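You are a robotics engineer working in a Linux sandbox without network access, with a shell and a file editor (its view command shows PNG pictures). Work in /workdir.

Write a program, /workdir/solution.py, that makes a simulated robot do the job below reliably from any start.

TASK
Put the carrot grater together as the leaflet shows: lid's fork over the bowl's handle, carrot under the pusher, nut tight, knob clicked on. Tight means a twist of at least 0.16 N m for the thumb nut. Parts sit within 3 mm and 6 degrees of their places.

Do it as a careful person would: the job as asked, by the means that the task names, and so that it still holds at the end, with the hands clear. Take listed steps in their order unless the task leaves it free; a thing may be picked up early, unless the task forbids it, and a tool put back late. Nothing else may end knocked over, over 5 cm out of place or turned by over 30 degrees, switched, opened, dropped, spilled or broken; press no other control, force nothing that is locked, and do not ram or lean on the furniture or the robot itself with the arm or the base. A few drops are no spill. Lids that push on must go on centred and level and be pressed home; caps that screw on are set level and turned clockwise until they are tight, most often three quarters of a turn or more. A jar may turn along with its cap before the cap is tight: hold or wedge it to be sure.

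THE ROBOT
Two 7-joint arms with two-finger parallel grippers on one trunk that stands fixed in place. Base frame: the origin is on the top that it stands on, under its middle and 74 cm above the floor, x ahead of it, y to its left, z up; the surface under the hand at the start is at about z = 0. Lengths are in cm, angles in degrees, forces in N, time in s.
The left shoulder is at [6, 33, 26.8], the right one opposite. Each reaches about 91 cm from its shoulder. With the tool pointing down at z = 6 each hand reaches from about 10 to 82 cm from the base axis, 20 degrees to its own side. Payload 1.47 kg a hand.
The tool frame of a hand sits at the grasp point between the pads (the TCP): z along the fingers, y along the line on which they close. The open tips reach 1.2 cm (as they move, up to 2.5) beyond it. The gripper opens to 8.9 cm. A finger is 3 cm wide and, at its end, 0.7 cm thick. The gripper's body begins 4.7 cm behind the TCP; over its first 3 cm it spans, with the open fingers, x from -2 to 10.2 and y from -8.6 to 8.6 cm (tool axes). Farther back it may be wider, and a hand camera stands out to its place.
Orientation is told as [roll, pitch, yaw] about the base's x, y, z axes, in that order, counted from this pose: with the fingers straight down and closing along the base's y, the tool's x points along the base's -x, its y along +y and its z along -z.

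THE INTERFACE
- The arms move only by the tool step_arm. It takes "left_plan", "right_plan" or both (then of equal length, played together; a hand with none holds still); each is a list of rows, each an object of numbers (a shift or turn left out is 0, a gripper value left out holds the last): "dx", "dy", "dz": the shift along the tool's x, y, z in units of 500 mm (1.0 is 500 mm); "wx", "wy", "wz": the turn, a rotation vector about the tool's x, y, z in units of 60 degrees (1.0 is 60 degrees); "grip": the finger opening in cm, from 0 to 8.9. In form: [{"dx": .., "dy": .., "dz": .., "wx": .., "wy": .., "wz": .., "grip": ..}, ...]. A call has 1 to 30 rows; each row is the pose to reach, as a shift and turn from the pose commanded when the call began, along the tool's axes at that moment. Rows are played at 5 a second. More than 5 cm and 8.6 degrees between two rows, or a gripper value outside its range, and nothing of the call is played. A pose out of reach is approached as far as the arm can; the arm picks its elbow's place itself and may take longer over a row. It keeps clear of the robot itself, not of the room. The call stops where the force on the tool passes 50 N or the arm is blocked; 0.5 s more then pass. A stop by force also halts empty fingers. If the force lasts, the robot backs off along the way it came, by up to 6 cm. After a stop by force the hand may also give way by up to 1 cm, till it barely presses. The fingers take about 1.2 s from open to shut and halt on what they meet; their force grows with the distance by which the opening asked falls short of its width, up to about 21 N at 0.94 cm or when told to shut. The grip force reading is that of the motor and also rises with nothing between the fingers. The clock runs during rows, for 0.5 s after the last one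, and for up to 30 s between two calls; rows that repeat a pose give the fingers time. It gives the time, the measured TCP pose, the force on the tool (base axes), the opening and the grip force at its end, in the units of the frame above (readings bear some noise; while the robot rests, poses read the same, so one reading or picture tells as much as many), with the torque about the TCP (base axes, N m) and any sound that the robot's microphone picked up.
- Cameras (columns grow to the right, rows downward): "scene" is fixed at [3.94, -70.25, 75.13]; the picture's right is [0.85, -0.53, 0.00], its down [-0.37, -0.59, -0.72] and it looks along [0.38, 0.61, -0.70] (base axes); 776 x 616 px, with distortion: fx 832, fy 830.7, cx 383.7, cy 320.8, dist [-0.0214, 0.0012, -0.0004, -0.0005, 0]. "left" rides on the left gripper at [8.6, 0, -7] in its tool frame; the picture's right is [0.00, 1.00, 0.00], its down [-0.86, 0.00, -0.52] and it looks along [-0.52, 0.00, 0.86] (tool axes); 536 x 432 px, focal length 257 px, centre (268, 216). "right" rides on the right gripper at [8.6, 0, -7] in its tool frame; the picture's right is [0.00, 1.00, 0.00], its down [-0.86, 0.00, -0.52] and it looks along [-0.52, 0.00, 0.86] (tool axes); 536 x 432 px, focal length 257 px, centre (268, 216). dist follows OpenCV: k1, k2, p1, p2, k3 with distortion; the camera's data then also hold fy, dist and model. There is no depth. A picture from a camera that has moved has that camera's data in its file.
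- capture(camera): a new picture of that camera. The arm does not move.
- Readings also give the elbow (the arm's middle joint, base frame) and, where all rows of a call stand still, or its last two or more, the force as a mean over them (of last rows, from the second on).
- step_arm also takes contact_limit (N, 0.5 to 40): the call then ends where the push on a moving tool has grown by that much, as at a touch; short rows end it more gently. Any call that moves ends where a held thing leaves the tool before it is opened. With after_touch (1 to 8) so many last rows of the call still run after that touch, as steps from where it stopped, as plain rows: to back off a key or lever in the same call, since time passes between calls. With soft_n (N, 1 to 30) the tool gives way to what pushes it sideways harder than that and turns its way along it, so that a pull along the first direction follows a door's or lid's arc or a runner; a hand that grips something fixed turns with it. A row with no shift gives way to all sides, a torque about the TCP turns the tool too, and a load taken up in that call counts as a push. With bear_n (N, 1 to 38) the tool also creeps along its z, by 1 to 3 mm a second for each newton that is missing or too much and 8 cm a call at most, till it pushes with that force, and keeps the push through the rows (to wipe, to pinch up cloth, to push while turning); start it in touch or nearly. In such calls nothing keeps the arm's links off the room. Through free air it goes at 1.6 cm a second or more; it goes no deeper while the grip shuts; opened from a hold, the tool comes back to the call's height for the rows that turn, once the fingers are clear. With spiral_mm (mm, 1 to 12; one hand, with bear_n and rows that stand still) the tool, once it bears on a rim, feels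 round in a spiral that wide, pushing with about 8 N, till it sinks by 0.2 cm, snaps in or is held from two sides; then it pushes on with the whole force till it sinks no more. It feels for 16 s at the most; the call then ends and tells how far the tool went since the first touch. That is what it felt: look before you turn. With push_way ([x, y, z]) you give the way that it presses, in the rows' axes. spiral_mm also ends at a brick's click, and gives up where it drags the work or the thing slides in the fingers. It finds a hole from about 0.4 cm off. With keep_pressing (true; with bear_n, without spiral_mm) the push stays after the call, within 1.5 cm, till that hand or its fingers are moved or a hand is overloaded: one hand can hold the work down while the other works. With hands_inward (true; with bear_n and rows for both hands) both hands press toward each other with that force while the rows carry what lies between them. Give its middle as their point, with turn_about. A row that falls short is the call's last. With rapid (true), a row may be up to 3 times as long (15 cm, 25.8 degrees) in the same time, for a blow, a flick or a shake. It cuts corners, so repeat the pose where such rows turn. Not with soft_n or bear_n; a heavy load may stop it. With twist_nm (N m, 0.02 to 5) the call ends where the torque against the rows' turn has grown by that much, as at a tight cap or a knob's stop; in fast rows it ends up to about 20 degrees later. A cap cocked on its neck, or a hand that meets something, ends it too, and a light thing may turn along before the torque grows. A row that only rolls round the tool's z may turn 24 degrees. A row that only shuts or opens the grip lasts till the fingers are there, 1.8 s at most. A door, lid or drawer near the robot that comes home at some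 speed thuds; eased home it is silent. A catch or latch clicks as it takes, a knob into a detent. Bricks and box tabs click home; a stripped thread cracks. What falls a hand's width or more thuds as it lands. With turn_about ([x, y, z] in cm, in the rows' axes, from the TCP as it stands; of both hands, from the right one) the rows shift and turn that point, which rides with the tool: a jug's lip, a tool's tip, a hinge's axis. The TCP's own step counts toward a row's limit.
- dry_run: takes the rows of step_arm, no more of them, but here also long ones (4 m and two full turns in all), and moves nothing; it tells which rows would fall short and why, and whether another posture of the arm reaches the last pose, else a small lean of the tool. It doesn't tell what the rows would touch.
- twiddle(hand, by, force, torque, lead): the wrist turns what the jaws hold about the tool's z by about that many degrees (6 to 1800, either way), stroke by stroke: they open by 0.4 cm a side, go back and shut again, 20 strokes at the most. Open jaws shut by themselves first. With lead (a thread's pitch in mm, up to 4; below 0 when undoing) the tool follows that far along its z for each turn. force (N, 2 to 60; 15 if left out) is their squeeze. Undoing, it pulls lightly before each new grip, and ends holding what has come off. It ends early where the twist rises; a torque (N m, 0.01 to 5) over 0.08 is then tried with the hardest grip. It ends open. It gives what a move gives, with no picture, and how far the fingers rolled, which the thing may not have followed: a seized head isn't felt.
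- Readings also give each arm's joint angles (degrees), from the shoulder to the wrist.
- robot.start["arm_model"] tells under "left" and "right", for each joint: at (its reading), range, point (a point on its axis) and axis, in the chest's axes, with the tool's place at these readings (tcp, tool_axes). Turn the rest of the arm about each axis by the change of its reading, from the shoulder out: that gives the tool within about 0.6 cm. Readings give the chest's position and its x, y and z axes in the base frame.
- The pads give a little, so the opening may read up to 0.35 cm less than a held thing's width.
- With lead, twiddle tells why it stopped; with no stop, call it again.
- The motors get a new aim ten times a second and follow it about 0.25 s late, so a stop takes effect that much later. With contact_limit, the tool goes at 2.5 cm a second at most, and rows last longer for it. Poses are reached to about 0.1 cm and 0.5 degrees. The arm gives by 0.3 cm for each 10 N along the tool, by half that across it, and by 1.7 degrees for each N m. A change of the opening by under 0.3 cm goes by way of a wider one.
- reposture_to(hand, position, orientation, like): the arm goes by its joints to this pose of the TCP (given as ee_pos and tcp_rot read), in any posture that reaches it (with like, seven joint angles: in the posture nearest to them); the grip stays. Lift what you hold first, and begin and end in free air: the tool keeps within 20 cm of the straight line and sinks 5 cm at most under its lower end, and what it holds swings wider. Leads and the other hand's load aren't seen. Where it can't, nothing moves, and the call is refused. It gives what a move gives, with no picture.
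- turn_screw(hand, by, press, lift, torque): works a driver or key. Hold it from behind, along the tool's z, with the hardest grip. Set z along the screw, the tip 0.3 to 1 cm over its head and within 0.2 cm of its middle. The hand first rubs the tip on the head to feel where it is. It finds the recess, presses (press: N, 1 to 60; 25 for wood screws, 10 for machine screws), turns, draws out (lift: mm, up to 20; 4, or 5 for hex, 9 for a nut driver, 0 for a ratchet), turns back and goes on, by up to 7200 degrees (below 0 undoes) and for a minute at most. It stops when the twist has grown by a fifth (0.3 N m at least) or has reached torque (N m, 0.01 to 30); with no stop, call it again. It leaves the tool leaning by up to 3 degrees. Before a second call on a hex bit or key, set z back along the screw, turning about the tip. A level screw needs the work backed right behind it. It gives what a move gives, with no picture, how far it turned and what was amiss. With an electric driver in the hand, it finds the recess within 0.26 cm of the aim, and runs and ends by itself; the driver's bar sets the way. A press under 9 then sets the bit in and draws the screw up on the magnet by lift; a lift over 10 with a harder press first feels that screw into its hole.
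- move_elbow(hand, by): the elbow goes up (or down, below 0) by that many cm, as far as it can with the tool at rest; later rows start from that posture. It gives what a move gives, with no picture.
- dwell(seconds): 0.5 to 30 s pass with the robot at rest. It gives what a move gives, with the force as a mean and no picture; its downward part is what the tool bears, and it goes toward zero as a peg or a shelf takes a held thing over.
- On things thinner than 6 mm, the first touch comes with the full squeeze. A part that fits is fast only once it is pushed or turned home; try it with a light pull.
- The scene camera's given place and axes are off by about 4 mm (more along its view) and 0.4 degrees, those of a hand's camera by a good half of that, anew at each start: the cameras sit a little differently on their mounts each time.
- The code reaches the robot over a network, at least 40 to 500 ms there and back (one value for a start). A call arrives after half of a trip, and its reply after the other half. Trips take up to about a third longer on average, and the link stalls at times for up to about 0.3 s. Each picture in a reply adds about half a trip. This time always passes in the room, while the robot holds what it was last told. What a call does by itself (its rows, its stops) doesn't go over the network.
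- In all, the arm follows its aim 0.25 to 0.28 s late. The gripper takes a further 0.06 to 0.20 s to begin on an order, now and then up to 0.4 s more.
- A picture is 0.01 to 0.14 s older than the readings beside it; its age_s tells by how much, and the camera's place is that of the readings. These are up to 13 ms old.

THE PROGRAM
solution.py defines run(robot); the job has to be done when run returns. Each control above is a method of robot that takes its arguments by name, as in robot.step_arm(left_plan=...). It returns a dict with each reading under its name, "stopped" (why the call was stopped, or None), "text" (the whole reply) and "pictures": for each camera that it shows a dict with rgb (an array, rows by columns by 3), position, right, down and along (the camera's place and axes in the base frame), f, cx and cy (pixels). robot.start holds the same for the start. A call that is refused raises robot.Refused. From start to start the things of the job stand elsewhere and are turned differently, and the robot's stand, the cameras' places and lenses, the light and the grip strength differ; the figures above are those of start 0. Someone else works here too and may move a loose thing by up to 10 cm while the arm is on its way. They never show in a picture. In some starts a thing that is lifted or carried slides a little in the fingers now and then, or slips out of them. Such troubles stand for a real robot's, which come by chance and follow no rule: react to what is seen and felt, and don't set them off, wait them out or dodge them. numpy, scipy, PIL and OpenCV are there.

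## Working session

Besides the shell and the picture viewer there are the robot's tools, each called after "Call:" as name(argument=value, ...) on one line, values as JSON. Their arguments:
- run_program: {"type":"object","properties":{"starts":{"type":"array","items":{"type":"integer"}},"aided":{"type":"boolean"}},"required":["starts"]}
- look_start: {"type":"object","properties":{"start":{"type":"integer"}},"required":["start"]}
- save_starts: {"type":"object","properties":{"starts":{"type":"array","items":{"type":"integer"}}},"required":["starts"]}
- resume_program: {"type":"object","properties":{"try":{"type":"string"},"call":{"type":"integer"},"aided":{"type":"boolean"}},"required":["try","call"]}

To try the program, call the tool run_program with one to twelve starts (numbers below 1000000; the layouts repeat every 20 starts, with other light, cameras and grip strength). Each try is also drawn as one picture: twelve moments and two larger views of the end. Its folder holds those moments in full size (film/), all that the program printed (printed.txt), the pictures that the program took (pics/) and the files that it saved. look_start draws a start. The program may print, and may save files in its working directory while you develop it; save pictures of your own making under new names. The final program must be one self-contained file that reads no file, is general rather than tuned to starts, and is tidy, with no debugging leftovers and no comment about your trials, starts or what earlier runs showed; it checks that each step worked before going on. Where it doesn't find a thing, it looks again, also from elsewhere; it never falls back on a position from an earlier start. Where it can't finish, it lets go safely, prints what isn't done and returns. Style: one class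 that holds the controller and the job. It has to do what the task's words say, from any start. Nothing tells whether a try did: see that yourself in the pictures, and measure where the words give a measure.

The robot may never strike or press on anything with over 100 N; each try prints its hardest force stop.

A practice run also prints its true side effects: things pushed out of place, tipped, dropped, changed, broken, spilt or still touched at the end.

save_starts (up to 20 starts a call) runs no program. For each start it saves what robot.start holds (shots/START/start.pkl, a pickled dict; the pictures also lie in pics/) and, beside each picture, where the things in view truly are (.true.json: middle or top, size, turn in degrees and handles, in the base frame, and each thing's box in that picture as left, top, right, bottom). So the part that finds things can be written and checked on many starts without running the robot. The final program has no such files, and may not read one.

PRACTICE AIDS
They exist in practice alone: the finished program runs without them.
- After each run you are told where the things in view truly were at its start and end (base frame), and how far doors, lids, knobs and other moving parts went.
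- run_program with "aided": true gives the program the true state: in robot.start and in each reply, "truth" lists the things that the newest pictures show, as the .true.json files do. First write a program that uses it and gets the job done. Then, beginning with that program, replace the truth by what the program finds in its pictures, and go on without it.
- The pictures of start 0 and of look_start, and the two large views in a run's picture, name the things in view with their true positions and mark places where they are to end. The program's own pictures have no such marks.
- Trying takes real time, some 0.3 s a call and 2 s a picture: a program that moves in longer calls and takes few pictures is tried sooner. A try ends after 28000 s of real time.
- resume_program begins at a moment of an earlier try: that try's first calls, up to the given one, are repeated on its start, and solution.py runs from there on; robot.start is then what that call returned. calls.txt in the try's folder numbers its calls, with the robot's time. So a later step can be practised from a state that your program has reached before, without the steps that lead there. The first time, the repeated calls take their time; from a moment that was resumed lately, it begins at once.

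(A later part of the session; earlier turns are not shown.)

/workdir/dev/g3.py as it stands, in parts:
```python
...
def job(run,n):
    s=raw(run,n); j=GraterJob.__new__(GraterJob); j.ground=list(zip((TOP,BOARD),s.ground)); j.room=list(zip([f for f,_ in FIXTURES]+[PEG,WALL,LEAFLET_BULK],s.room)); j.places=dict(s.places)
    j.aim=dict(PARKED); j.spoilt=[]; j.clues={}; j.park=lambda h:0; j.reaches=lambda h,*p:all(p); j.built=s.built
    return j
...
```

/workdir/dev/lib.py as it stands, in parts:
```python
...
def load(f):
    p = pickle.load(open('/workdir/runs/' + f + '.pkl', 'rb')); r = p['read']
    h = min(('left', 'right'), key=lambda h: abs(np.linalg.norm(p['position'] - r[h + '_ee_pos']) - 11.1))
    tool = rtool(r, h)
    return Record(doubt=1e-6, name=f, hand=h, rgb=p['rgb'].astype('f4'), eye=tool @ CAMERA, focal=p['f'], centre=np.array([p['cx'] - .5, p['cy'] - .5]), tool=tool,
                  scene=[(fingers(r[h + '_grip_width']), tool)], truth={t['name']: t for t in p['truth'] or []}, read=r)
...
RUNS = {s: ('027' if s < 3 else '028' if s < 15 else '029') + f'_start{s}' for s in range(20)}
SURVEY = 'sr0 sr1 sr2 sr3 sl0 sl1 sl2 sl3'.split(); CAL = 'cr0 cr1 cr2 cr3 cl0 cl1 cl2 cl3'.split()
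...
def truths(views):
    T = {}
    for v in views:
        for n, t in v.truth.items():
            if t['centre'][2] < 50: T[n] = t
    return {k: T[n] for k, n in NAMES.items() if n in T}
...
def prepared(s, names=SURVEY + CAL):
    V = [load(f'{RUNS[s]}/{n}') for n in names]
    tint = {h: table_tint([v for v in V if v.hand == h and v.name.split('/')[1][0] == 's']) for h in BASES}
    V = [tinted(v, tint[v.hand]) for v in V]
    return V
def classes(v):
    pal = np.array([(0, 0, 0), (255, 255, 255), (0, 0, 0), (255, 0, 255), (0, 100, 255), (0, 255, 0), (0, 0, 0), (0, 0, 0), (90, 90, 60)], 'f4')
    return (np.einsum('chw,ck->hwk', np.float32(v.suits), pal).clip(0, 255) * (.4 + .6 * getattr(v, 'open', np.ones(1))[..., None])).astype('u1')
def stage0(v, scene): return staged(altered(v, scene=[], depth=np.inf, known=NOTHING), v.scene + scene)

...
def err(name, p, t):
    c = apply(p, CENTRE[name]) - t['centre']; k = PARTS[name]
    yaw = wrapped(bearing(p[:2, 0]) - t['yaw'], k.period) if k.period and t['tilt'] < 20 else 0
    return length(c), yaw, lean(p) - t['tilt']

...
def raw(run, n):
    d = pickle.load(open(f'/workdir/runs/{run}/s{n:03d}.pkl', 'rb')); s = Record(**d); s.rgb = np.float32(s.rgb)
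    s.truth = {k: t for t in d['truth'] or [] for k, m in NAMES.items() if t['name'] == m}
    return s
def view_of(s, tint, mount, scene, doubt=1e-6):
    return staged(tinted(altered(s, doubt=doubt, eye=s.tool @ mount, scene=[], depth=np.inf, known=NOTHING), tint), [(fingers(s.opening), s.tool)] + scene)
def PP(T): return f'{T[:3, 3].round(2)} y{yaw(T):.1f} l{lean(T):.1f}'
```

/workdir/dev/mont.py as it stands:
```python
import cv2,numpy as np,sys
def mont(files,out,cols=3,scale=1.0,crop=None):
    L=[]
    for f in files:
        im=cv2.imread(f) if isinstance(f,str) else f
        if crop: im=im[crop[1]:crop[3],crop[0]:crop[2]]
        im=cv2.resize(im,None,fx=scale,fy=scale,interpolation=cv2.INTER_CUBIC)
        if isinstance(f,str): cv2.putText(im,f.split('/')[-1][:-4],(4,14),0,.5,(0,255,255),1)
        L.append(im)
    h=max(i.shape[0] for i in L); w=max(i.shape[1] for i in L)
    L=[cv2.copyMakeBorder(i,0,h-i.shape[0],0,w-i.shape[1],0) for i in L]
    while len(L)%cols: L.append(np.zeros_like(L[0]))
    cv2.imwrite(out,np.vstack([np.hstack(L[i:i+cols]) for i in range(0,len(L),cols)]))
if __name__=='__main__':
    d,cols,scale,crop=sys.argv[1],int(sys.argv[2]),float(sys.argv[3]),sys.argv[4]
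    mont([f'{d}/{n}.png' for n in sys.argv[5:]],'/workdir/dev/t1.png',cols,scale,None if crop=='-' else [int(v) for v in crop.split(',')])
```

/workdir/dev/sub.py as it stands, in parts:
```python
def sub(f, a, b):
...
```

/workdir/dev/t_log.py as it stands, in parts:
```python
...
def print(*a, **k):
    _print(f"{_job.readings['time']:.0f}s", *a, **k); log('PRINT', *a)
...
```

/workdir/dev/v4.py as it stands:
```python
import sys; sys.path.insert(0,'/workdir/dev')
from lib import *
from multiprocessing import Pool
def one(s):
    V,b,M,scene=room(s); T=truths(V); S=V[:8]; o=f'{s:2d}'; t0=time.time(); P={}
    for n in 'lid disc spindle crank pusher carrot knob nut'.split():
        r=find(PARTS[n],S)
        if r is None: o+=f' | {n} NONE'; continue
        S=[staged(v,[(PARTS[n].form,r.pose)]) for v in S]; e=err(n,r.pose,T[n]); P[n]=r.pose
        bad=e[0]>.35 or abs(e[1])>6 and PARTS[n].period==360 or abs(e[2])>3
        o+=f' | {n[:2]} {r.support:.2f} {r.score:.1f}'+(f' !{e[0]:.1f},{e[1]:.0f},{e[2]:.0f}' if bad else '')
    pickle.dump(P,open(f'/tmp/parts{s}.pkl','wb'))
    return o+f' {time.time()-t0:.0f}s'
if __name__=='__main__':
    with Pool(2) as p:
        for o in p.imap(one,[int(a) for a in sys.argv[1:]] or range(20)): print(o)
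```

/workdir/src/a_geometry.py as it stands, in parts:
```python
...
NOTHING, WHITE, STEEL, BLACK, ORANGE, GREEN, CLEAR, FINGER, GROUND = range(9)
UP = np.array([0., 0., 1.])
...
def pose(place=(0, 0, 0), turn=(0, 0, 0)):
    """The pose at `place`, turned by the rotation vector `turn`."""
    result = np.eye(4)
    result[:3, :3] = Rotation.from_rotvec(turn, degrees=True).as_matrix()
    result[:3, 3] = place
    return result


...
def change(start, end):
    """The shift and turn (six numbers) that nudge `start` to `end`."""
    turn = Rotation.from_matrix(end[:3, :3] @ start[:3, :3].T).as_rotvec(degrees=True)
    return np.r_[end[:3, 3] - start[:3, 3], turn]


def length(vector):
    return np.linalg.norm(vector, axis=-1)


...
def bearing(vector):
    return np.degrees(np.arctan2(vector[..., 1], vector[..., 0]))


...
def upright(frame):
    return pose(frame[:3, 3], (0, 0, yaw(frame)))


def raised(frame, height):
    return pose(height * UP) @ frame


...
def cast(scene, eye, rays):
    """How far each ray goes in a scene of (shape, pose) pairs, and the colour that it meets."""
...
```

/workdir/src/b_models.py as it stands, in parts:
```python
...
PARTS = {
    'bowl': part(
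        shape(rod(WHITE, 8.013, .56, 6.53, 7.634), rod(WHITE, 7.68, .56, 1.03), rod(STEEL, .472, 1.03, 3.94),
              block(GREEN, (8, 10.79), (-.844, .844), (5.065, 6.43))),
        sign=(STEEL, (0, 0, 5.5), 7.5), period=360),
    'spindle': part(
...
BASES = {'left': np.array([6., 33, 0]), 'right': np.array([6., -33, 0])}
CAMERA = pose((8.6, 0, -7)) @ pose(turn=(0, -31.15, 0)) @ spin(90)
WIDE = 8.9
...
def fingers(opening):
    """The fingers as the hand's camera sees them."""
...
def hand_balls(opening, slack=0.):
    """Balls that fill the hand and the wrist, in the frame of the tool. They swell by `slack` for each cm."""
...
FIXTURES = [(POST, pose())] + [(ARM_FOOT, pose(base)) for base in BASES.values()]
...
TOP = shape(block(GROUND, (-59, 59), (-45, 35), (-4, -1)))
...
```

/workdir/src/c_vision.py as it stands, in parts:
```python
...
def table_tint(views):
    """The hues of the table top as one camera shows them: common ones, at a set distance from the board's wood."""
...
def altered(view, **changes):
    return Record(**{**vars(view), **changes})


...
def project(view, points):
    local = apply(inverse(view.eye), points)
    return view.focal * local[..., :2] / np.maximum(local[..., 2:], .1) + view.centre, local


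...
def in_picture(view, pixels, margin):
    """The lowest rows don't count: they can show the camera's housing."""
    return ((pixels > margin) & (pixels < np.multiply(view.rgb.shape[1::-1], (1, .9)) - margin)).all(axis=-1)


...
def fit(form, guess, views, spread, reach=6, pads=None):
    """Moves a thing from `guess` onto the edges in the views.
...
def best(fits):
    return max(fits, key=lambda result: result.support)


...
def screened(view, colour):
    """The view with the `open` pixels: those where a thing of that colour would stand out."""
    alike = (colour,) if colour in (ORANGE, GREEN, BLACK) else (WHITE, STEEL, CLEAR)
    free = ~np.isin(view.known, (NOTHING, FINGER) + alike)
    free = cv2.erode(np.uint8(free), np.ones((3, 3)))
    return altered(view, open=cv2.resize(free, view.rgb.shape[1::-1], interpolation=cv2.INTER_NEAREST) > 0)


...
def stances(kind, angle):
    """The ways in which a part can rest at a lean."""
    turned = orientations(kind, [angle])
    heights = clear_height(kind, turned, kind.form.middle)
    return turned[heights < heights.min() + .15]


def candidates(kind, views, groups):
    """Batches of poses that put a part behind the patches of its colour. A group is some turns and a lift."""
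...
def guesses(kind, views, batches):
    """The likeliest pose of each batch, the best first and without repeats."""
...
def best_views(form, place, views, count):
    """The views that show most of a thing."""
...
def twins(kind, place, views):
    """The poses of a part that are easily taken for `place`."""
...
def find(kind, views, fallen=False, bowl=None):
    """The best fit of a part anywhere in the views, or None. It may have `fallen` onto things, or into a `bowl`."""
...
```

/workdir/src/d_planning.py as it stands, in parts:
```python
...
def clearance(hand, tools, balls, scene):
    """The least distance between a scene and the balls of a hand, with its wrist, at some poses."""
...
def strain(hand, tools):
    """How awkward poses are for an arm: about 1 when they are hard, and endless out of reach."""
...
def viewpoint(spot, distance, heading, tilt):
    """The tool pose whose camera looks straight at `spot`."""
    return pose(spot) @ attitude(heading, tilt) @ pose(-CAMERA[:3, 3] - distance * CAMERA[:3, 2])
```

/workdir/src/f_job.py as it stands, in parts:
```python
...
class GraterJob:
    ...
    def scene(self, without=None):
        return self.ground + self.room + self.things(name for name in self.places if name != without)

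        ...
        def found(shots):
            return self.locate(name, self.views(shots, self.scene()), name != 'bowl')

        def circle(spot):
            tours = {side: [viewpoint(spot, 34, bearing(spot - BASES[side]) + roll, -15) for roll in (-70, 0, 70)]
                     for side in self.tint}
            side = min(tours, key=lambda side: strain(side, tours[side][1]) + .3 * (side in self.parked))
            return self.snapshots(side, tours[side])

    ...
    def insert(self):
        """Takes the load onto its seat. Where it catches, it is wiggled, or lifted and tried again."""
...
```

```bash
cd /workdir && cat src/b_models.py
```

```text
# ---------------------------------------------------------------- the grater
# A part's z axis runs up from its foot. The bowl's handle, the lid's fork and the crank's arm
# point along x. `seat` is the part's place in the frame of the bowl.

def part(form, sign, period, leans=(), pinches=(), seat=(0, 0, 0), key=None, catches=()):
    """A part, and how it is found, held and put in.

    sign: a round patch (colour, place, radius) that gives it away in a picture.
    period: it looks the same every so many degrees; 0 if it is round.
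    leans: the angles at which it can rest when toppled, each with the angle to set it down at on a detour.
    pinches: where it can be held. It is put in by the first.
    key: the part and the period that it has to be lined up with.
    catches: the heights over the seat where it can catch, and the part that it must meet there.
    """
    return Record(form=form, sign=sign, period=period, leans={0: 0, **dict(leans)}, pinches=pinches,
                  seat=pose(seat), key=key, catches=catches)


def waist(width, low, high, tips, x=0.):
    """An upright cylinder for the pads, which may end at one of the heights `tips`."""
    return Record(width=width, low=low, high=high, tips=tips, x=x)


LOBES = [radius * spin(45 * i + angle)[:2, 0]
         for i in range(8) for radius, angle in ((1.28, -7), (1.28, 7), (1.15, 22.5))]
CHUTE_X, PIN_X = -4.615, 5.84

PARTS = {
    'bowl': part(
        shape(rod(WHITE, 8.013, .56, 6.53, 7.634), rod(WHITE, 7.68, .56, 1.03), rod(STEEL, .472, 1.03, 3.94),
              block(GREEN, (8, 10.79), (-.844, .844), (5.065, 6.43))),
        sign=(STEEL, (0, 0, 5.5), 7.5), period=360),
    'spindle': part(
        shape(rod(WHITE, 1.12, 0, 3.75), rod(WHITE, 1.8, 3.75, 3.97), square(WHITE, .58, 3.97, 5.2),
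              rod(WHITE, .57, 5.2, 12.83), square(STEEL, .398, 12.83, 14.05), rod(STEEL, .255, 14.05, 15.38)),
        sign=(WHITE, (0, 0, 3.3), 1.5), period=90, leans={97.7: 97.7},
        pinches=(waist(1.16, 5.6, 12.8, (9.2, 7.5)), waist(2.24, 0, 3.75, (.3, -.7))),
        seat=(0, 0, .8), catches=((3.21, 'bowl'),)),
    'disc': part(
        shape(rod(STEEL, 6.97, 0, .31), rod(ORANGE, 1.495, .31, 1.52), marks=[square(ORANGE, .624, 1.52, 1.52)]),
        sign=(ORANGE, (0, 0, .9), 1.5), period=90, pinches=(waist(3, .31, 1.52, (.5,)),),
        seat=(0, 0, 4.8), key=('spindle', 90),
        catches=((11.38, 'spindle'), (10.05, 'spindle'), (8.83, 'spindle'), (1.5, 'spindle'))),
    'lid': part(
        shape(rod(GREEN, 1.95, 1.61, 5.45, 1.62, CHUTE_X), rod(GREEN, 1.195, 1.61, 2.82, .665),
              block(GREEN, (8.14, 9.63), (-1.485, 1.485), (1.29, 1.62)),
              block(GREEN, (8.45, 9.63), (1.1, 1.485), (.07, 1.29)),
              block(GREEN, (8.45, 9.63), (-1.485, -1.1), (.07, 1.29)), rod(CLEAR, 8.23, 1.2, 1.61)),
        sign=(GREEN, (CHUTE_X, 0, 3.5), 1.9), period=360, pinches=(waist(3.74, 1.61, 5.45, (1.95,), CHUTE_X),),
        seat=(0, 0, 5.4), key=('bowl', 360),
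        catches=((10.8, 'spindle'), (9.58, 'spindle'), (8.25, 'spindle'), (7.03, 'spindle'), (1.1, 'bowl'))),
    'carrot': part(
        shape(lathe(ORANGE, [(0, 0), (1.24, 0), (1.4, 3.8), (0, 3.8)])),
        sign=(ORANGE, (0, 0, 1.9), 1.4), period=0, leans={87.6: 87.6, 180: 87.6},
        pinches=(waist(2.78, 0, 3.8, (2.2, 1.5)), waist(2.7, 0, 3.8, (1,))),
        seat=(CHUTE_X, 0, 5.11), catches=((5.74, 'lid'),)),
    'pusher': part(
        shape(rod(WHITE, 1.5, .12, 3.18), lathe(WHITE, [(0, 3.18), (1.9, 3.18), (1.85, 4.35), (0, 4.35)])),
        sign=(WHITE, (0, 0, 2.5), 1.7), period=0, leans={82.8: 82.8, 180: 82.8},
        pinches=(waist(3.8, 3.18, 4.35, (2.6, 2.2)), waist(3, .12, 3.18, (.6,))),
        seat=(CHUTE_X, 0, 8.91), catches=((1.82, 'lid'),)),
    'crank': part(
        shape(rod(ORANGE, 1.185, 0, 1.49), block(ORANGE, (.9, 6.66), (-.67, .67), (.16, 1.085)),
              rod(STEEL, .335, 1.085, 2.57, x=PIN_X), marks=[square(ORANGE, .427, 1.49, 1.49)]),
        sign=(ORANGE, (0, 0, .8), 1.2), period=360, leans={90: 35, 170.5: 68},
        pinches=(waist(2.38, 0, 1.49, (.25,)), waist(.67, 1.085, 2.57, (1.3,), PIN_X),
                 waist(1.34, .16, 1.085, (.25, -.7), 5.5)),
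        seat=(0, 0, 13.6), key=('spindle', 90), catches=((2.58, 'spindle'), (1.25, 'spindle'))),
    'nut': part(
        shape(prism(BLACK, LOBES, 0, 1.4), marks=[rod(BLACK, .32, 1.39, 1.4)]),
        sign=(BLACK, (0, 0, .7), 1.2), period=45, leans={90: 35, 180: 90},
        pinches=(waist(2.48, 0, 1.4, (.25, -.5)),), seat=(0, 0, 15.6), catches=((.58, 'spindle'),)),
    'knob': part(
        shape(lathe(GREEN, [(.46, 0), (1.075, 0), (1.075, 1.8), (1.18, 2.48), (.84, 3.04), (0, 3.04), (0, 1.5),
                            (.46, 1.5)])),
        sign=(GREEN, (0, 0, 1.7), 1.15), period=0, leans={87.5: 87.5, 180: 87.5},
        pinches=(waist(2.34, 1.2, 2.7, (.8, .4)), waist(2.15, 0, 1.8, (.6,))),
        seat=(PIN_X, 0, 14.7), catches=((1.47, 'crank'),)),
}

# How far built-in parts can shift and turn between two looks.
PLAY = {'bowl': (.05, .05, .003, .001, .001, .3), 'spindle': (.01, .01, .003, .7, .7, 5),
        'lid': (.05, .05, .05, .2, .2, .5), 'crank': (.03, .03, .03, 1, 1, 3)}


# ---------------------------------------------------------------- the robot and the room

BASES = {'left': np.array([6., 33, 0]), 'right': np.array([6., -33, 0])}
CAMERA = pose((8.6, 0, -7)) @ pose(turn=(0, -31.15, 0)) @ spin(90)
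WIDE = 8.9


def fingertip(opening):
    """How far the fingers reach beyond the TCP."""
    return np.sqrt(5.5 ** 2 - (opening / 2 - .8) ** 2) - 3


def fingers(opening):
    """The fingers as the hand's camera sees them."""
    end, blocks = fingertip(opening), []
    for side in (-1, 1):
        for wide, thick, ahead, behind in ((1.55, .8, .05, 3.9), (1.4, 1.5, -.9, 9), (1.4, 4.5, -4.8, 9)):
            ys = sorted((side * opening / 2, side * (opening / 2 + thick)))
            blocks.append(block(FINGER, (-wide, wide), ys, (end - behind, end + ahead)))
    return shape(*blocks)


def beads(start, end, radius):
    """Balls (x, y, z, radius) along a line."""
    count = int(np.ceil(length(np.subtract(end, start)) / radius / 1.2)) + 1
    return np.c_[np.linspace(start, end, count), np.full(count, radius)]


def hand_balls(opening, slack=0.):
    """Balls that fill the hand and the wrist, in the frame of the tool. They swell by `slack` for each cm."""
    end, half = fingertip(opening), opening / 2
    finger = [beads((x, half + .35, end - .35), (x, half + .35, end - 1.2), .35) for x in np.linspace(-1.2, 1.2, 5)]
    finger += [beads((x, half + .7, end - 1.7), (x, half + .7, end - 5), .7) for x in (-.85, 0, .85)]
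    finger += [beads((0, half + 1.4, end - 5), (0, half + 4, end - 8), 1.4),
               beads((0, half + 4, end - 8), (0, 4, -7.5), 1.5),
               beads((.6, 3, -7.3), (.3, 2.5, -11), 3), beads((0, 1.7, -12), (0, 1.3, -16), 4.2)]
    finger = np.concatenate(finger)
    balls = np.concatenate([
        finger, finger * (1, -1, 1, 1), beads((.6, 0, -7.3), (.3, 0, -11), 3),
        beads((-4.2, 0, -10), (-4.2, 0, -11), 2.8), beads((9.3, 0, -8.6), (9.3, 0, -8.6), 2.8),
        beads((8, 0, -9.7), (3.7, 0, -12.5), 1.6), beads((0, 0, -18), (0, 0, -27), 5.2)])
    balls[:, 3] += slack * np.minimum(end - balls[:, 2], 12)
    return balls


def load_balls(form, place):
    """Balls that fill a part down to its foot."""
    points = form.edges[:, 0]
    points = np.concatenate([points] + [points * (share, share, 0) for share in np.linspace(.1, 1, 8)])
    points = np.unique(np.round(points), axis=0)
    return np.c_[apply(place, points), np.full(len(points), .5)]


POST = shape(rod(NOTHING, 6, 0, 100))
ARM_FOOT = shape(rod(NOTHING, 6.4, 0, 1.5), rod(NOTHING, 5, 1.5, 16), rod(NOTHING, 7, 16, 30))
FIXTURES = [(POST, pose())] + [(ARM_FOOT, pose(base)) for base in BASES.values()]

# These share the bowl's axes. The board's frame lies under the bowl, the leaflet's on its lower edge.
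TOP = shape(block(GROUND, (-59, 59), (-45, 35), (-4, -1)))
BOARD = shape(block(GROUND, (-31, 31), (-18, 14), (-1, 0)))
PEG = shape(block(GROUND, (-27, -26), (8.5, 9.5), (0, 2.8)))
WALL = shape(block(NOTHING, (-90, 90), (35, 40), (-1, 120)), block(NOTHING, (-90, 90), (7, 35), (64, 120)))
LEAFLET = shape(block(WHITE, (-21, 21), (0, 30), (0, 0)))
LEAFLET_BULK = shape(block(NOTHING, (-21, 21), (0, 30), (-12, -.05)))
LEAFLET_PLACE = pose((0, 15.9, -.4), (60, 0, 0))
```

```bash
cd /workdir && cat dev/sub.py && cat > /tmp/ed.py <<'EOF'
import sys; sys.path.insert(0,'/workdir/dev')
from sub import sub
sub('f', '''    def snapshots(self, hand, tools):
        """Pictures from those of the poses that an empty hand can get to."""
        shots = []
        for tool in tools:
            if np.isfinite(strain(hand, tool)) and clearance(hand, tool, hand_balls(WIDE), self.scene()) > 1:
''', '''    def effort(self, hand, tool):
        """How hard it is for an empty hand to look from a pose. It is endless if the hand can't."""
        return strain(hand, tool) if clearance(hand, tool, hand_balls(WIDE), self.scene()) > 1 else np.inf

    def snapshots(self, hand, tools):
        """Pictures from those of the poses that an empty hand can get to."""
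        shots = []
        for tool in tools:
            if np.isfinite(self.effort(hand, tool)):
''')
sub('f', '''    def views(self, shots, scene):''', '''    def circle(self, spot):
        """Pictures of a spot from three sides. An awkward spot is seen from nearer the middle of the table."""
        tours = []
        for hand, aim in product(self.tint, np.linspace(spot, MIDDLE, 8)):
            tools = [viewpoint(aim, 34, bearing(aim - BASES[hand]) + roll, -15) for roll in (-70, 0, 70)]
            effort = sum(min(self.effort(hand, tool), 4) for tool in tools)
            tours.append((effort + (length(aim - spot) / 8) ** 2 + (hand in self.parked), hand, tools))
        return self.snapshots(*min(tours, key=lambda tour: tour[0])[1:])

    def views(self, shots, scene):''')
sub('f', '''        def circle(spot):
            tours = {side: [viewpoint(spot, 34, bearing(spot - BASES[side]) + roll, -15) for roll in (-70, 0, 70)]
                     for side in self.tint}
            side = min(tours, key=lambda side: strain(side, tours[side][1]) + .3 * (side in self.parked))
            return self.snapshots(side, tours[side])

        if name in self.clues and found(circle(self.clues[name])):''', '''        if name in self.clues and found(self.circle(self.clues[name])):''')
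sub('f', "if found(circle(self.clues[name])):", "if found(self.circle(self.clues[name])):")
sub('b', "WIDE = 8.9\n", "WIDE = 8.9\nMIDDLE = np.array([38., 0, 0])      # the part of the table that both arms reach with ease\n")
sub('e', "length(spot - (38, 0, 0))", "length(spot - MIDDLE)")
EOF
python3 /tmp/ed.py && cat > /tmp/t3.py <<'EOF'
import sys; sys.path.insert(0,'/workdir/dev')
from g3 import *
j=job('037_start61',30); j.tint={'left':0,'right':0}; j.parked={'left'}
j.snapshots=lambda h,T:(h,[t for t in T if np.isfinite(j.effort(h,t))])
print('bowl',PP(j.places['bowl']))
t0=time.time()
for x in range(-2,75,6):
    o=f'{x:3d}'
    for y in range(-56,57,8):
        sp=np.array([x,y,0.]); h,T=j.circle(sp); n=0
        for t in T:
            v=Record(eye=t@CAMERA,focal=257,centre=np.array([268,216]),rgb=np.zeros((432,536,3)))
            px,loc=project(v,sp[None]+UP)
            d=sp+UP-v.eye[:3,3]; dep=cast([(fingers(8.9),t)]+j.room,v.eye[:3,3],(d/length(d))[None])[0][0]
            n+=in_picture(v,px,20)[0] and dep>length(d)-1
        o+=f' {h[0]}{len(T)}{n}'
    print(o)
print(time.time()-t0)
EOF
export OMP_NUM_THREADS=1 OPENBLAS_NUM_THREADS=1; python3 /tmp/t3.py
```

```text
def sub(f, a, b):
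    f = '/workdir/src/' + dict(a='a_geometry', b='b_models', c='c_vision', d='d_planning', e='e_grasps', f='f_job')[f] + '.py'
    s = open(f).read()
    if isinstance(a, tuple):
        assert s.count(a[0]) == 1, (f, a[0], s.count(a[0])); i = s.index(a[0]); j = s.index(a[1], i) if a[1] else len(s); s = s[:i] + b + s[j:]
    else:
        assert s.count(a) == 1, (f, a, s.count(a)); s = s.replace(a, b)
    open(f, 'w').write(s)
bowl [39.19  3.02  1.01] y-90.2 l0.0
 -2 r22 r11 r00 r32 r33 r22 r31 r30 r33 l22 l33 l32 r00 l11 l22
  4 r33 r00 r31 r30 r33 r33 r33 r30 r33 r33 l33 l30 l31 r00 l33
 10 r33 r32 r32 r30 r33 r33 r33 r33 r33 l33 l33 l30 l32 l32 l33
 16 r33 r33 r33 r33 r33 r33 r33 r33 r33 l33 l33 l33 l33 l33 l33
 22 r33 r33 r33 r33 r33 r33 r33 r33 r33 l33 l33 l33 l33 l33 l33
 28 r33 r33 r33 r33 r33 r33 r33 r33 r33 r33 l33 l33 l33 l33 l33
 34 r33 r33 r33 r33 r33 r33 r33 r33 r33 r33 l33 l33 l33 l33 l33
 40 r33 r33 r33 r33 r33 r33 r33 r33 r33 l33 l33 l33 l33 l33 l33
 46 r33 r33 r33 r33 r33 r33 r33 r33 r33 l33 l33 l33 l33 l33 l33
 52 r33 r33 r33 r33 r33 r33 r33 r33 l33 l33 l33 l33 l33 l33 l33
 58 r33 r33 r33 r33 r33 r30 r30 r30 l30 l30 l32 l33 l33 l33 l33
 64 r33 r33 r33 r33 r33 r30 r30 r30 l30 l30 l31 l33 l33 l33 l33
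 70 r21 r22 r31 r32 r31 r30 r30 r30 l30 l30 l31 l31 l31 l22 l21
45.586055517196655
```

```bash
cd /workdir && export OMP_NUM_THREADS=1 OPENBLAS_NUM_THREADS=1; head -c 2500 runs/044_start1070/log.txt; cat > /tmp/t4.py <<'EOF'
import sys; sys.path.insert(0,'/workdir/dev')
from lib import *
S=[raw('044_start1070',n) for n in (1,2,3,4)]
tint=table_tint(S); print(tint)
scene=[(TOP, pose((40, 0, 2), (0, 0, -90)))]+FIXTURES
for doubt in (1e-6,.3):
    V=[view_of(s,tint,CAMERA,scene,doubt) for s in S]
    r=find(PARTS['bowl'],V); print(doubt,PP(r.pose),r.support,r.score,change(pose(),r.remount))
print([s.truth.get('bowl') for s in S][:1])
EOF
python3 /tmp/t4.py
```

```text
   0.0 > survey 
  23.3  #1 right [38.51 -6.29 26.59] h20 t-31
  26.5  #2 right [23.21 -7.07 26.2 ] h30 t-10
  31.0  #3 right [ 41.33 -34.88  26.56] h-0 t-31
  35.0  #4 right [ 29.9  -45.59  24.55] h-20 t0
  35.0  locate bowl <4> = False 
  35.0  > search bowl
  46.5   #5 right [38.5  -6.3  26.69] h20 t-31
  46.5   locate bowl <1> False = False 
  52.1   #6 right [23.3  -6.94 26.11] h30 t-10
  52.1   locate bowl <1> False = True 
  58.3   #7 right [ 40.71 -18.3   23.74] h-43 t-15
  63.0   #8 right [ 41.23 -14.95  23.65] h27 t-15
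  67.8   #9 right [ 38.29 -13.3   23.58] h97 t-15
  67.8   locate bowl <4> False = False 
  82.7   #10 right [ 41.24 -34.97  26.6 ] h0 t-31
  82.7   locate bowl <1> False = False 
  87.7   #11 right [ 29.87 -45.57  24.72] h-20 t0
  87.7   locate bowl <1> False = False 
  94.5   #12 right [40.28 -8.12 26.52] h60 t-31
  94.5   locate bowl <1> False = True 
 103.8   #13 right [ 41.24 -18.55  23.67] h-43 t-15
 108.5   #14 right [ 41.81 -15.11  23.68] h26 t-15
 113.3   #15 right [ 38.72 -13.57  23.58] h96 t-15
 113.3   locate bowl <4> False = False 
 125.8   #16 right [20.1  -4.4  26.08] h70 t-10
 125.8   locate bowl <1> False = True 
 134.2   #17 right [ 40.91 -18.77  23.72] h-44 t-15
 138.9   #18 right [ 41.44 -15.45  23.68] h26 t-15
 143.7   #19 right [ 38.45 -13.87  23.69] h96 t-15
 143.7   locate bowl <4> False = False 
 158.3   #20 right [ 42.17 -37.37  26.39] h40 t-31
 158.3   locate bowl <1> False = True 
 165.6   #21 right [ 41.21 -18.92  23.72] h-44 t-15
 170.3   #22 right [ 41.76 -15.54  23.66] h26 t-15
 175.1   #23 right [ 38.74 -13.94  23.66] h96 t-15
 175.1   locate bowl <4> False = False 
 190.5   #24 right [ 29.95 -38.31  24.62] h20 t-0
 190.5   locate bowl <1> False = False 
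 198.5   #25 right [38.56 -3.77 26.46] h-20 t-31
 198.5   locate bowl <1> False = True 
 204.6   #26 right [ 41.71 -18.72  23.64] h-44 t-15
 209.4   #27 right [ 42.28 -15.22  23.64] h26 t-15
 214.1   #28 right [ 39.27 -13.62  23.71] h96 t-15
 214.1   locate bowl <4> False = False 
 231.4   #29 right [ 24.03 -11.09  26.19] h-10 t-10
 231.4   locate bowl <1> False = True 
 236.3   #30 right [ 41.12 -18.58  23.69] h-44 t-15
 241.1   #31 right [ 41.69 -15.1   23.68] h26 t-15
 245.8   #32 right [ 38.6  -13.55  23.7 ] h97 t-15
 245.8   locate bowl <4> False = False 
 264.5   #33 right [ 42.17 -32.65  26.55] h-40 t-31
 264.5   locate bowl <1> False = False 
 271.0   #34 right [ 25.25 -51.16  24.63] h-60 t-0
 271.0   locate bowl <1> False = False 
 271.0  s[-0.042 -0.076  5.047]
1e-06 [ 39.08 -16.71   0.78] y-90.4 l0.0 0.2829767271868631 0.6689413841089312 [ 0.  0. -0. -0.  0. -0.]
0.3 [ 39.44 -16.79   0.98] y-90.0 l0.0 0.6614860794781424 1.0190691830350702 [ 0.22   0.125 -0.737  0.401 -0.065  0.015]
[{'name': 'grater bowl', 'centre': [39.2, -18.4, 4.3], 'size': [18.8, 16.1, 6.6], 'yaw': -90.0, 'tilt': 0, 'foot_top_z': [1.0, 7.6]}]
```

```bash
cd /workdir && export OMP_NUM_THREADS=1 OPENBLAS_NUM_THREADS=1; rm -f /tmp/cal*.pkl; sed -i 's/b = upright(find(PARTS\[.bowl.\], \[stage0(v, FIXTURES/b = upright(find(PARTS["bowl"], [stage0(altered(v, doubt=.3), FIXTURES/' dev/lib.py; timeout 570 python3 dev/v4.py
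```

```text
 0 | li 0.65 1.0 | di 0.77 1.2 | sp 0.70 1.2 | cr 0.53 0.9 | pu 0.72 1.2 | ca 0.59 1.0 | kn 0.68 1.2 | nu 0.72 1.2 37s
 1 | li 0.58 1.0 | di 0.77 1.2 | sp 0.66 1.1 | cr 0.61 1.0 | pu 0.61 1.1 | ca 0.57 1.0 | kn 0.65 1.1 | nu 0.68 1.1 56s
 2 | li 0.58 1.0 | di 0.88 1.4 | sp 0.63 1.1 | cr 0.63 1.0 | pu 0.71 1.2 | ca 0.84 1.3 | kn 0.83 1.3 | nu 0.74 1.2 49s
 3 | li 0.57 1.0 | di 0.76 1.2 | sp 0.66 1.1 | cr 0.53 0.9 | pu 0.72 1.1 | ca 0.49 0.9 | kn 0.66 1.1 | nu 0.62 1.1 36s
 4 | li 0.59 1.0 | di 0.73 1.2 | sp 0.69 1.1 | cr 0.59 1.0 | pu 0.71 1.2 | ca 0.64 1.1 | kn 0.68 1.1 | nu 0.66 1.1 44s
 5 | li 0.66 1.1 | di 0.80 1.2 | sp 0.70 1.2 | cr 0.81 1.2 | pu 0.77 1.2 | ca 0.71 1.1 | kn 0.71 1.2 | nu 0.77 1.2 57s
 6 | li 0.53 0.9 | di 0.79 1.3 | sp 0.57 1.0 | cr 0.64 1.0 | pu 0.69 1.2 | ca 0.78 1.3 | kn 0.61 1.0 | nu 0.69 1.1 33s
 7 | li 0.68 1.1 | di 0.78 1.2 | sp 0.77 1.2 | cr 0.71 1.1 | pu 0.82 1.3 | ca 0.70 1.1 | kn 0.64 1.1 | nu 0.71 1.2 34s
 8 | li 0.28 0.6 !1.8,-2,-6 | di 0.57 1.0 !1.1,-2,0 | sp 0.42 0.8 !1.6,-6,0 | cr 0.31 0.6 !1.1,0,0 | pu 0.34 0.6 !60.2,0,83 | ca 0.34 0.6 !1.4,0,0 | kn 0.33 0.7 !2.0,0,0 | nu 0.39 0.7 !81.7,-19,180 41s
 9 | li 0.59 1.0 | di 0.78 1.3 | sp 0.67 1.1 | cr 0.71 1.1 | pu 0.69 1.1 | ca 0.70 1.1 | kn 0.73 1.2 | nu 0.63 1.0 33s
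10 | li 0.66 1.1 | di 0.82 1.3 | sp 0.72 1.2 | cr 0.75 1.1 | pu 0.64 1.0 | ca 0.84 1.3 | kn 0.80 1.2 | nu 0.65 1.1 40s
11 | li 0.65 1.1 | di 0.78 1.3 | sp 0.75 1.2 | cr 0.64 1.0 | pu 0.66 1.1 | ca 0.73 1.2 | kn 0.64 1.1 | nu 0.70 1.1 38s
12 | li 0.60 1.0 | di 0.82 1.3 | sp 0.70 1.2 | cr 0.72 1.1 | pu 0.69 1.1 | ca 0.86 1.3 | kn 0.64 1.1 | nu 0.74 1.2 41s
13 | li 0.66 1.1 | di 0.85 1.3 | sp 0.71 1.2 | cr 0.71 1.1 | pu 0.73 1.2 | ca 0.71 1.2 | kn 0.74 1.2 | nu 0.63 1.1 40s
14 | li 0.61 1.0 | di 0.73 1.2 | sp 0.70 1.1 | cr 0.62 1.0 | pu 0.78 1.2 | ca 0.73 1.2 | kn 0.79 1.3 | nu 0.62 1.1 35s
15 | li 0.69 1.1 | di 0.79 1.3 | sp 0.74 1.2 | cr 0.71 1.1 | pu 0.82 1.3 | ca 0.54 0.9 | kn 0.78 1.2 | nu 0.77 1.2 39s
16 | li 0.70 1.1 | di 0.75 1.2 | sp 0.69 1.2 | cr 0.71 1.1 | pu 0.65 1.1 | ca 0.81 1.2 | kn 0.80 1.3 | nu 0.70 1.1 38s
17 | li 0.61 1.0 | di 0.84 1.3 | sp 0.72 1.2 | cr 0.61 1.0 | pu 0.76 1.2 | ca 0.64 1.0 | kn 0.81 1.3 | nu 0.68 1.1 35s
18 | li 0.62 1.1 | di 0.81 1.3 | sp 0.74 1.2 | cr 0.58 0.9 | pu 0.75 1.2 | ca 0.77 1.2 | kn 0.71 1.2 | nu 0.67 1.1 37s
19 | li 0.72 1.2 | di 0.82 1.3 | sp 0.71 1.2 | cr 0.61 1.0 | pu 0.75 1.2 | ca 0.71 1.2 | kn 0.79 1.3 | nu 0.70 1.1 41s
```

```bash
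cd /workdir && export OMP_NUM_THREADS=1 OPENBLAS_NUM_THREADS=1; cat > /tmp/t5.py <<'EOF'
import sys; sys.path.insert(0,'/workdir/dev')
from lib import *
V=prepared(8); T=truths(V); print(T['bowl'])
for d in (1e-6,.3):
    r=find(PARTS["bowl"], [stage0(altered(v, doubt=d), FIXTURES + [(TOP, pose((40, 0, 2), (0, 0, -90)))]) for v in V[:4]])
    print(d,PP(r.pose),r.support,r.score,change(pose(),r.remount))
b,M=pickle.load(open('/tmp/cal8.pkl','rb')); print(PP(b),[change(pose(),m) for m in M.values()])
EOF
python3 /tmp/t5.py; ls runs | tr '\n' ' '
```

```text
{'name': 'grater bowl', 'centre': [34.2, 1.6, 4.3], 'size': [18.8, 16.1, 6.6], 'yaw': -90.0, 'tilt': 0, 'foot_top_z': [1.0, 7.6]}
1e-06 [34.1   3.25  1.09] y-89.8 l0.0 0.5972549186681757 1.034507918378707 [-0. -0.  0.  0. -0.  0.]
0.3 [35.51  4.74  1.  ] y-96.7 l0.0 0.18916552768298814 0.440160626779864 [-0.01  -0.24   0.072  0.202 -0.411  0.107]
[35.01  3.95 -1.78] y-91.3 l0.0 [array([-0.775, -0.485,  0.545,  0.443,  1.065,  0.524]), array([-0.293, -0.498, -0.218, -0.642,  0.296,  0.638])]
002_start1 003_start0 004_start0 005_start0 006_start0 007_start0 008_start0 009_start0 010_start0 011_start0 012_start0 013_start0 014_start0 015_start0 016_start0 017_start0 018_start0 019_start0 020_start0 021_start0 022_start0 023_start0 024_start0 025_start0 026_start0 027_start0 027_start1 027_start2 027_start3 028_start10 028_start11 028_start12 028_start13 028_start14 028_start3 028_start4 028_start5 028_start6 028_start7 028_start8 028_start9 029_start15 029_start16 029_start17 029_start18 029_start19 030_start1 030_start15 030_start4 030_start5 031_start5 032_start19 033_start20 033_start21 033_start23 033_start24 033_start25 033_start26 033_start27 033_start28 033_start32 033_start34 033_start36 033_start39 034_start25 035_start22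 035_start25 035_start26 035_start28 036_start40 036_start41 036_start42 036_start45 036_start49 036_start50 036_start51 036_start53 036_start55 036_start57 036_start58 036_start59 037_start61 037_start63 037_start64 037_start66 037_start67 037_start68 037_start70 037_start72 037_start74 037_start76 037_start78 037_start79 038_start80 038_start81 038_start82 038_start83 038_start85 038_start86 038_start87 038_start89 038_start91 038_start93 038_start95 038_start98 044_start1024 044_start1032 044_start1042 044_start1067 044_start1068 044_start1070 044_start1072 044_start1081 044_start1094 044_start1096 044_start85 044_start93 
```

```bash
cd /workdir && export OMP_NUM_THREADS=1 OPENBLAS_NUM_THREADS=1; cat > /tmp/t5.py <<'EOF'
import sys; sys.path.insert(0,'/workdir/dev')
from lib import *
V=prepared(8); T=truths(V); kind=PARTS['bowl']
for d in (1e-6,.3):
    views=[screened(stage0(altered(v, doubt=d), FIXTURES + [(TOP, pose((40, 0, 2), (0, 0, -90)))]),STEEL) for v in V[:4]]
    likely = guesses(kind, views, candidates(kind, views, [(stances(kind, angle), 0) for angle in kind.leans]))[:9]
    for g in likely:
        near = best_views(kind.form, g, views, 3)
        o=PP(g)
        for reach in (9,20):
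            r=fit(kind.form,g,near,(.7,.7,.3,.01,.01,5),reach); o+=f' -> {PP(r.pose)} {r.support:.2f}'
        print(o)
cv2.imwrite('/tmp/o.png',np.hstack([np.vstack([v.rgb[...,::-1].astype('u1'),classes(v)]) for v in views[:2]]))
EOF
python3 /tmp/t5.py
```

```text
[35.42  4.29  1.  ] y-100.0 l0.0 -> [35.04  3.84  1.12] y-95.4 l0.0 0.22 -> [34.11  3.24  1.14] y-89.8 l0.0 0.60
[ 70.43 -29.52   1.  ] y80.0 l0.0 -> [ 71.25 -29.32   0.7 ] y76.0 l0.0 0.03 -> [ 72.65 -29.57   0.29] y78.3 l0.0 0.07
[ 70.43 -27.75   1.  ] y80.0 l0.0 -> [ 71.24 -27.3    1.03] y83.7 l0.0 0.03 -> [ 72.25 -27.06   0.8 ] y83.5 l0.0 0.07
[ 70.43 -23.51   1.  ] y80.0 l0.0 -> [ 71.07 -23.63   1.08] y81.2 l0.0 0.07 -> [ 71.69 -23.49   1.49] y81.1 l0.0 0.09
[ 70.43 -25.63   1.  ] y80.0 l0.0 -> [ 70.72 -25.16   1.31] y89.7 l0.0 0.05 -> [ 72.17 -24.42   0.86] y86.6 l0.0 0.10
[ 70.43 -18.21   1.  ] y80.0 l0.0 -> [ 70.96 -18.21   0.95] y80.0 l0.0 0.07 -> [ 72.11 -17.9    0.82] y80.0 l0.0 0.10
[ 70.43 -30.58   1.  ] y80.0 l0.0 -> [ 70.7  -31.02   0.98] y81.3 l0.0 0.03 -> [ 72.28 -31.54   0.58] y88.5 l0.0 0.05
[ 70.43 -21.74   1.  ] y80.0 l0.0 -> [ 71.03 -21.95   1.16] y79.9 l0.0 0.07 -> [ 71.61 -21.92   1.68] y79.8 l0.0 0.11
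[ 70.45 -49.24   1.  ] y60.0 l0.0 -> [ 70.74 -49.07   0.96] y60.0 l0.0 0.03 -> [ 72.18 -48.64   1.17] y60.0 l0.0 0.05
[35.42  4.29  1.  ] y-100.0 l0.0 -> [34.49  4.83 -0.02] y-93.5 l0.0 0.26 -> [34.74  2.7   0.69] y-90.3 l0.0 0.71
[ 70.43 -29.52   1.  ] y80.0 l0.0 -> [ 70.73 -29.04   0.84] y76.1 l0.0 0.03 -> [ 72.03 -29.75   0.69] y79.4 l0.0 0.06
[ 70.43 -27.75   1.  ] y80.0 l0.0 -> [ 70.82 -27.18   0.94] y84.5 l0.0 0.04 -> [ 72.41 -27.22   0.58] y82.1 l0.0 0.07
[ 70.43 -23.51   1.  ] y80.0 l0.0 -> [ 70.75 -23.43   1.14] y81.3 l0.0 0.07 -> [ 71.38 -23.63   1.34] y80.0 l0.0 0.10
[ 70.43 -25.63   1.  ] y80.0 l0.0 -> [ 70.56 -25.15   1.14] y92.8 l0.0 0.05 -> [ 71.93 -24.74   1.03] y85.8 l0.0 0.10
[ 70.43 -18.21   1.  ] y80.0 l0.0 -> [ 70.87 -17.84   0.96] y79.8 l0.0 0.08 -> [ 71.78 -18.03   0.94] y83.3 l0.0 0.11
[ 70.43 -30.58   1.  ] y80.0 l0.0 -> [ 70.76 -31.09   1.04] y80.8 l0.0 0.03 -> [ 71.57 -31.84   1.11] y86.0 l0.0 0.06
[ 70.43 -21.74   1.  ] y80.0 l0.0 -> [ 71.   -21.82   1.07] y80.2 l0.0 0.07 -> [ 71.43 -22.05   1.45] y80.0 l0.0 0.10
[ 70.45 -49.24   1.  ] y60.0 l0.0 -> [ 70.72 -49.1    0.94] y60.0 l0.0 0.02 -> [ 71.84 -48.74   1.05] y60.1 l0.0 0.05
```

```bash
cd /workdir && export OMP_NUM_THREADS=1 OPENBLAS_NUM_THREADS=1; python3 - <<'EOF'
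import sys; sys.path.insert(0,'/workdir/dev')
from sub import sub
sub('c', "(.7, .7, .3, tilt, tilt, 5), 9)", "(.7, .7, .3, tilt, tilt, 5), 6 + 2 * kind.sign[2])")
EOF
cat > dev/b1.py <<'EOF'
import sys; sys.path.insert(0,'/workdir/dev')
from lib import *
import os
from multiprocessing import Pool
scene=[(TOP, pose((40, 0, 2), (0, 0, -90)))]+FIXTURES
def one(run):
    if isinstance(run,int):
        S=[load(f'{RUNS[run]}/{n}') for n in SURVEY[:4]+CAL[:4]]; T=truths(S)['bowl']
        for s in S: s.opening=8.9
    else:
        S=[raw(run,n) for n in range(1,9)]; S=[s for s in S if s.hand=='right']; T=[s.truth['bowl'] for s in S if 'bowl' in s.truth][0]
    tint=table_tint(S[:4]); kind=PARTS['bowl']
    V=[view_of(s,tint,CAMERA,scene,.3) for s in S[:4]]
    r=find(kind,V); e=err('bowl',r.pose,T); bowl=r.pose
    views=[screened(view_of(s,tint,CAMERA,scene[:1],.3),STEEL) for s in S]
    c=best(fit(kind.form, guess, views, (1, 1, .02, .001, .001, 5), 14) for guess in twins(kind, upright(raised(bowl, 1 - bowl[2, 3])), views)); e2=err('bowl',c.pose,T)
    return f'{run} sc{r.score:.2f} e{e[0]:.1f},{e[1]:.0f},{e[2]:.0f} cal {c.support:.2f} e{e2[0]:.2f},{e2[1]:.1f}'+(' !!!' if r.score<.85 or c.support<.6 or e2[0]>.25 else '')
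if __name__=='__main__':
    runs=list(range(20))+sorted(os.path.basename(d) for d in glob.glob('/workdir/runs/0[34]*') if os.path.exists(d+'/s008.pkl') and d[-20:].split('/')[-1][:3] in ('035','036','037','038','044'))
    with Pool(2) as p: print('; '.join(p.imap(one,runs)))
EOF
timeout 570 python3 dev/b1.py
```

```text
0 sc0.83 e0.6,-1,0 cal 0.75 e0.03,0.1 !!!; 1 sc1.06 e0.7,-1,0 cal 0.73 e0.07,0.1; 2 sc1.19 e0.3,0,0 cal 0.76 e0.05,0.0; 3 sc1.19 e0.3,-0,0 cal 0.74 e0.05,0.1; 4 sc0.99 e0.4,-0,0 cal 0.75 e0.05,0.2; 5 sc1.08 e0.3,0,0 cal 0.74 e0.06,0.1; 6 sc1.17 e0.3,0,0 cal 0.75 e0.05,0.0; 7 sc1.15 e0.3,0,0 cal 0.75 e0.02,0.1; 8 sc0.76 e0.3,-1,0 cal 0.71 e0.02,0.1 !!!; 9 sc0.96 e0.2,-0,0 cal 0.71 e0.03,0.1; 10 sc1.16 e0.3,0,0 cal 0.74 e0.03,0.1; 11 sc1.18 e0.3,-0,0 cal 0.77 e0.04,0.0; 12 sc1.22 e0.2,-0,0 cal 0.77 e0.05,0.1; 13 sc1.12 e0.3,-0,0 cal 0.73 e0.05,0.2; 14 sc0.92 e2.9,-148,0 cal 0.71 e0.04,0.0; 15 sc1.19 e0.2,-0,0 cal 0.77 e0.03,0.0; 16 sc1.14 e0.2,-0,0 cal 0.77 e0.03,0.0; 17 sc1.14 e0.3,0,0 cal 0.72 e0.04,0.1; 18 sc1.16 e0.2,-0,0 cal 0.76 e0.04,0.1; 19 sc1.13 e0.3,-0,0 cal 0.73 e0.05,-0.0; 035_start22 sc1.13 e0.2,-0,0 cal 0.76 e0.04,0.0; 035_start25 sc1.13 e0.3,-0,0 cal 0.75 e0.04,0.1; 035_start26 sc1.01 e0.1,0,0 cal 0.75 e0.07,0.0; 035_start28 sc1.06 e0.5,-0,0 cal 0.72 e0.03,0.2; 036_start40 sc1.06 e0.4,-0,0 cal 0.75 e0.04,-0.0; 036_start41 sc0.79 e0.7,-1,0 cal 0.72 e0.04,0.0 !!!; 036_start42 sc1.11 e0.2,0,0 cal 0.76 e0.06,0.1; 036_start45 sc1.06 e0.3,-0,0 cal 0.69 e0.02,0.1; 036_start49 sc1.04 e0.4,-0,0 cal 0.72 e0.04,-0.0; 036_start50 sc1.23 e0.3,0,0 cal 0.76 e0.04,0.0; 036_start51 sc1.11 e0.3,-0,0 cal 0.73 e0.02,-0.0; 036_start53 sc1.12 e0.3,-0,0 cal 0.76 e0.03,0.0; 036_start55 sc1.12 e0.2,-0,0 cal 0.71 e0.03,0.0; 036_start57 sc1.20 e0.2,0,0 cal 0.76 e0.06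,-0.0; 036_start58 sc1.03 e0.4,-0,0 cal 0.73 e0.03,-0.1; 036_start59 sc1.15 e0.2,-0,0 cal 0.73 e0.04,0.0; 037_start61 sc1.07 e0.5,-0,0 cal 0.76 e0.08,0.1; 037_start63 sc1.14 e0.2,-0,0 cal 0.76 e0.03,0.0; 037_start64 sc1.07 e0.5,-0,0 cal 0.74 e0.09,0.1; 037_start66 sc1.17 e0.3,-0,0 cal 0.75 e0.07,0.0; 037_start67 sc1.06 e0.3,-0,0 cal 0.72 e0.04,0.0; 037_start68 sc0.98 e0.4,0,2 cal 0.72 e0.03,0.1; 037_start70 sc1.14 e0.3,0,0 cal 0.72 e0.04,0.1; 037_start72 sc1.18 e0.2,0,0 cal 0.73 e0.04,0.1; 037_start74 sc1.13 e0.5,-0,0 cal 0.73 e0.04,-0.0; 037_start76 sc1.20 e0.1,0,0 cal 0.74 e0.03,0.2; 037_start78 sc0.99 e0.3,-0,0 cal 0.68 e0.04,-0.0; 037_start79 sc1.20 e0.4,0,0 cal 0.73 e0.04,0.1; 038_start80 sc1.05 e0.6,-0,0 cal 0.74 e0.03,-0.0; 038_start81 sc1.06 e0.5,-0,0 cal 0.74 e0.03,0.1; 038_start82 sc1.18 e0.3,-0,0 cal 0.74 e0.02,0.0; 038_start83 sc1.20 e0.3,-0,0 cal 0.77 e0.08,0.0; 038_start85 sc1.12 e0.2,-0,0 cal 0.74 e0.03,0.0; 038_start86 sc1.21 e0.2,-0,0 cal 0.76 e0.04,-0.0; 038_start87 sc1.07 e0.3,-0,0 cal 0.72 e0.04,0.0; 038_start89 sc1.01 e0.3,-0,0 cal 0.71 e0.04,0.1; 038_start91 sc1.11 e0.2,0,0 cal 0.72 e0.01,0.1; 038_start93 sc1.10 e0.3,-0,0 cal 0.74 e0.26,-0.0 !!!; 038_start95 sc1.19 e0.3,0,0 cal 0.77 e0.05,0.1; 038_start98 sc1.08 e0.2,-0,0 cal 0.71 e0.03,0.1; 044_start1024 sc1.08 e0.4,-0,0 cal 0.76 e0.02,0.0; 044_start1032 sc1.20 e0.2,-0,0 cal 0.75 e0.03,0.1; 044_start1042 sc1.12 e0.3,-0,0 cal 0.73 e0.02,0.1; 044_start1067 sc1.14 e0.3,0,0 cal 0.75 e0.04,0.1; 044_start1068 sc1.10 e0.1,-0,0 cal 0.72 e0.04,0.0; 044_start1070 sc1.01 e0.3,0,0 cal 0.65 e0.07,-0.0; 044_start1072 sc1.12 e0.3,-0,0 cal 0.76 e0.04,0.0; 044_start1081 sc1.05 e0.4,-0,0 cal 0.75 e0.05,-0.0; 044_start1094 sc1.10 e0.5,-0,0 cal 0.75 e0.03,-0.0; 044_start1096 sc1.12 e0.2,0,0 cal 0.76 e0.05,0.1; 044_start85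 sc1.12 e0.4,0,0 cal 0.71 e0.05,0.1; 044_start93 sc1.12 e0.3,-0,0 cal 0.72 e0.02,-0.0
```

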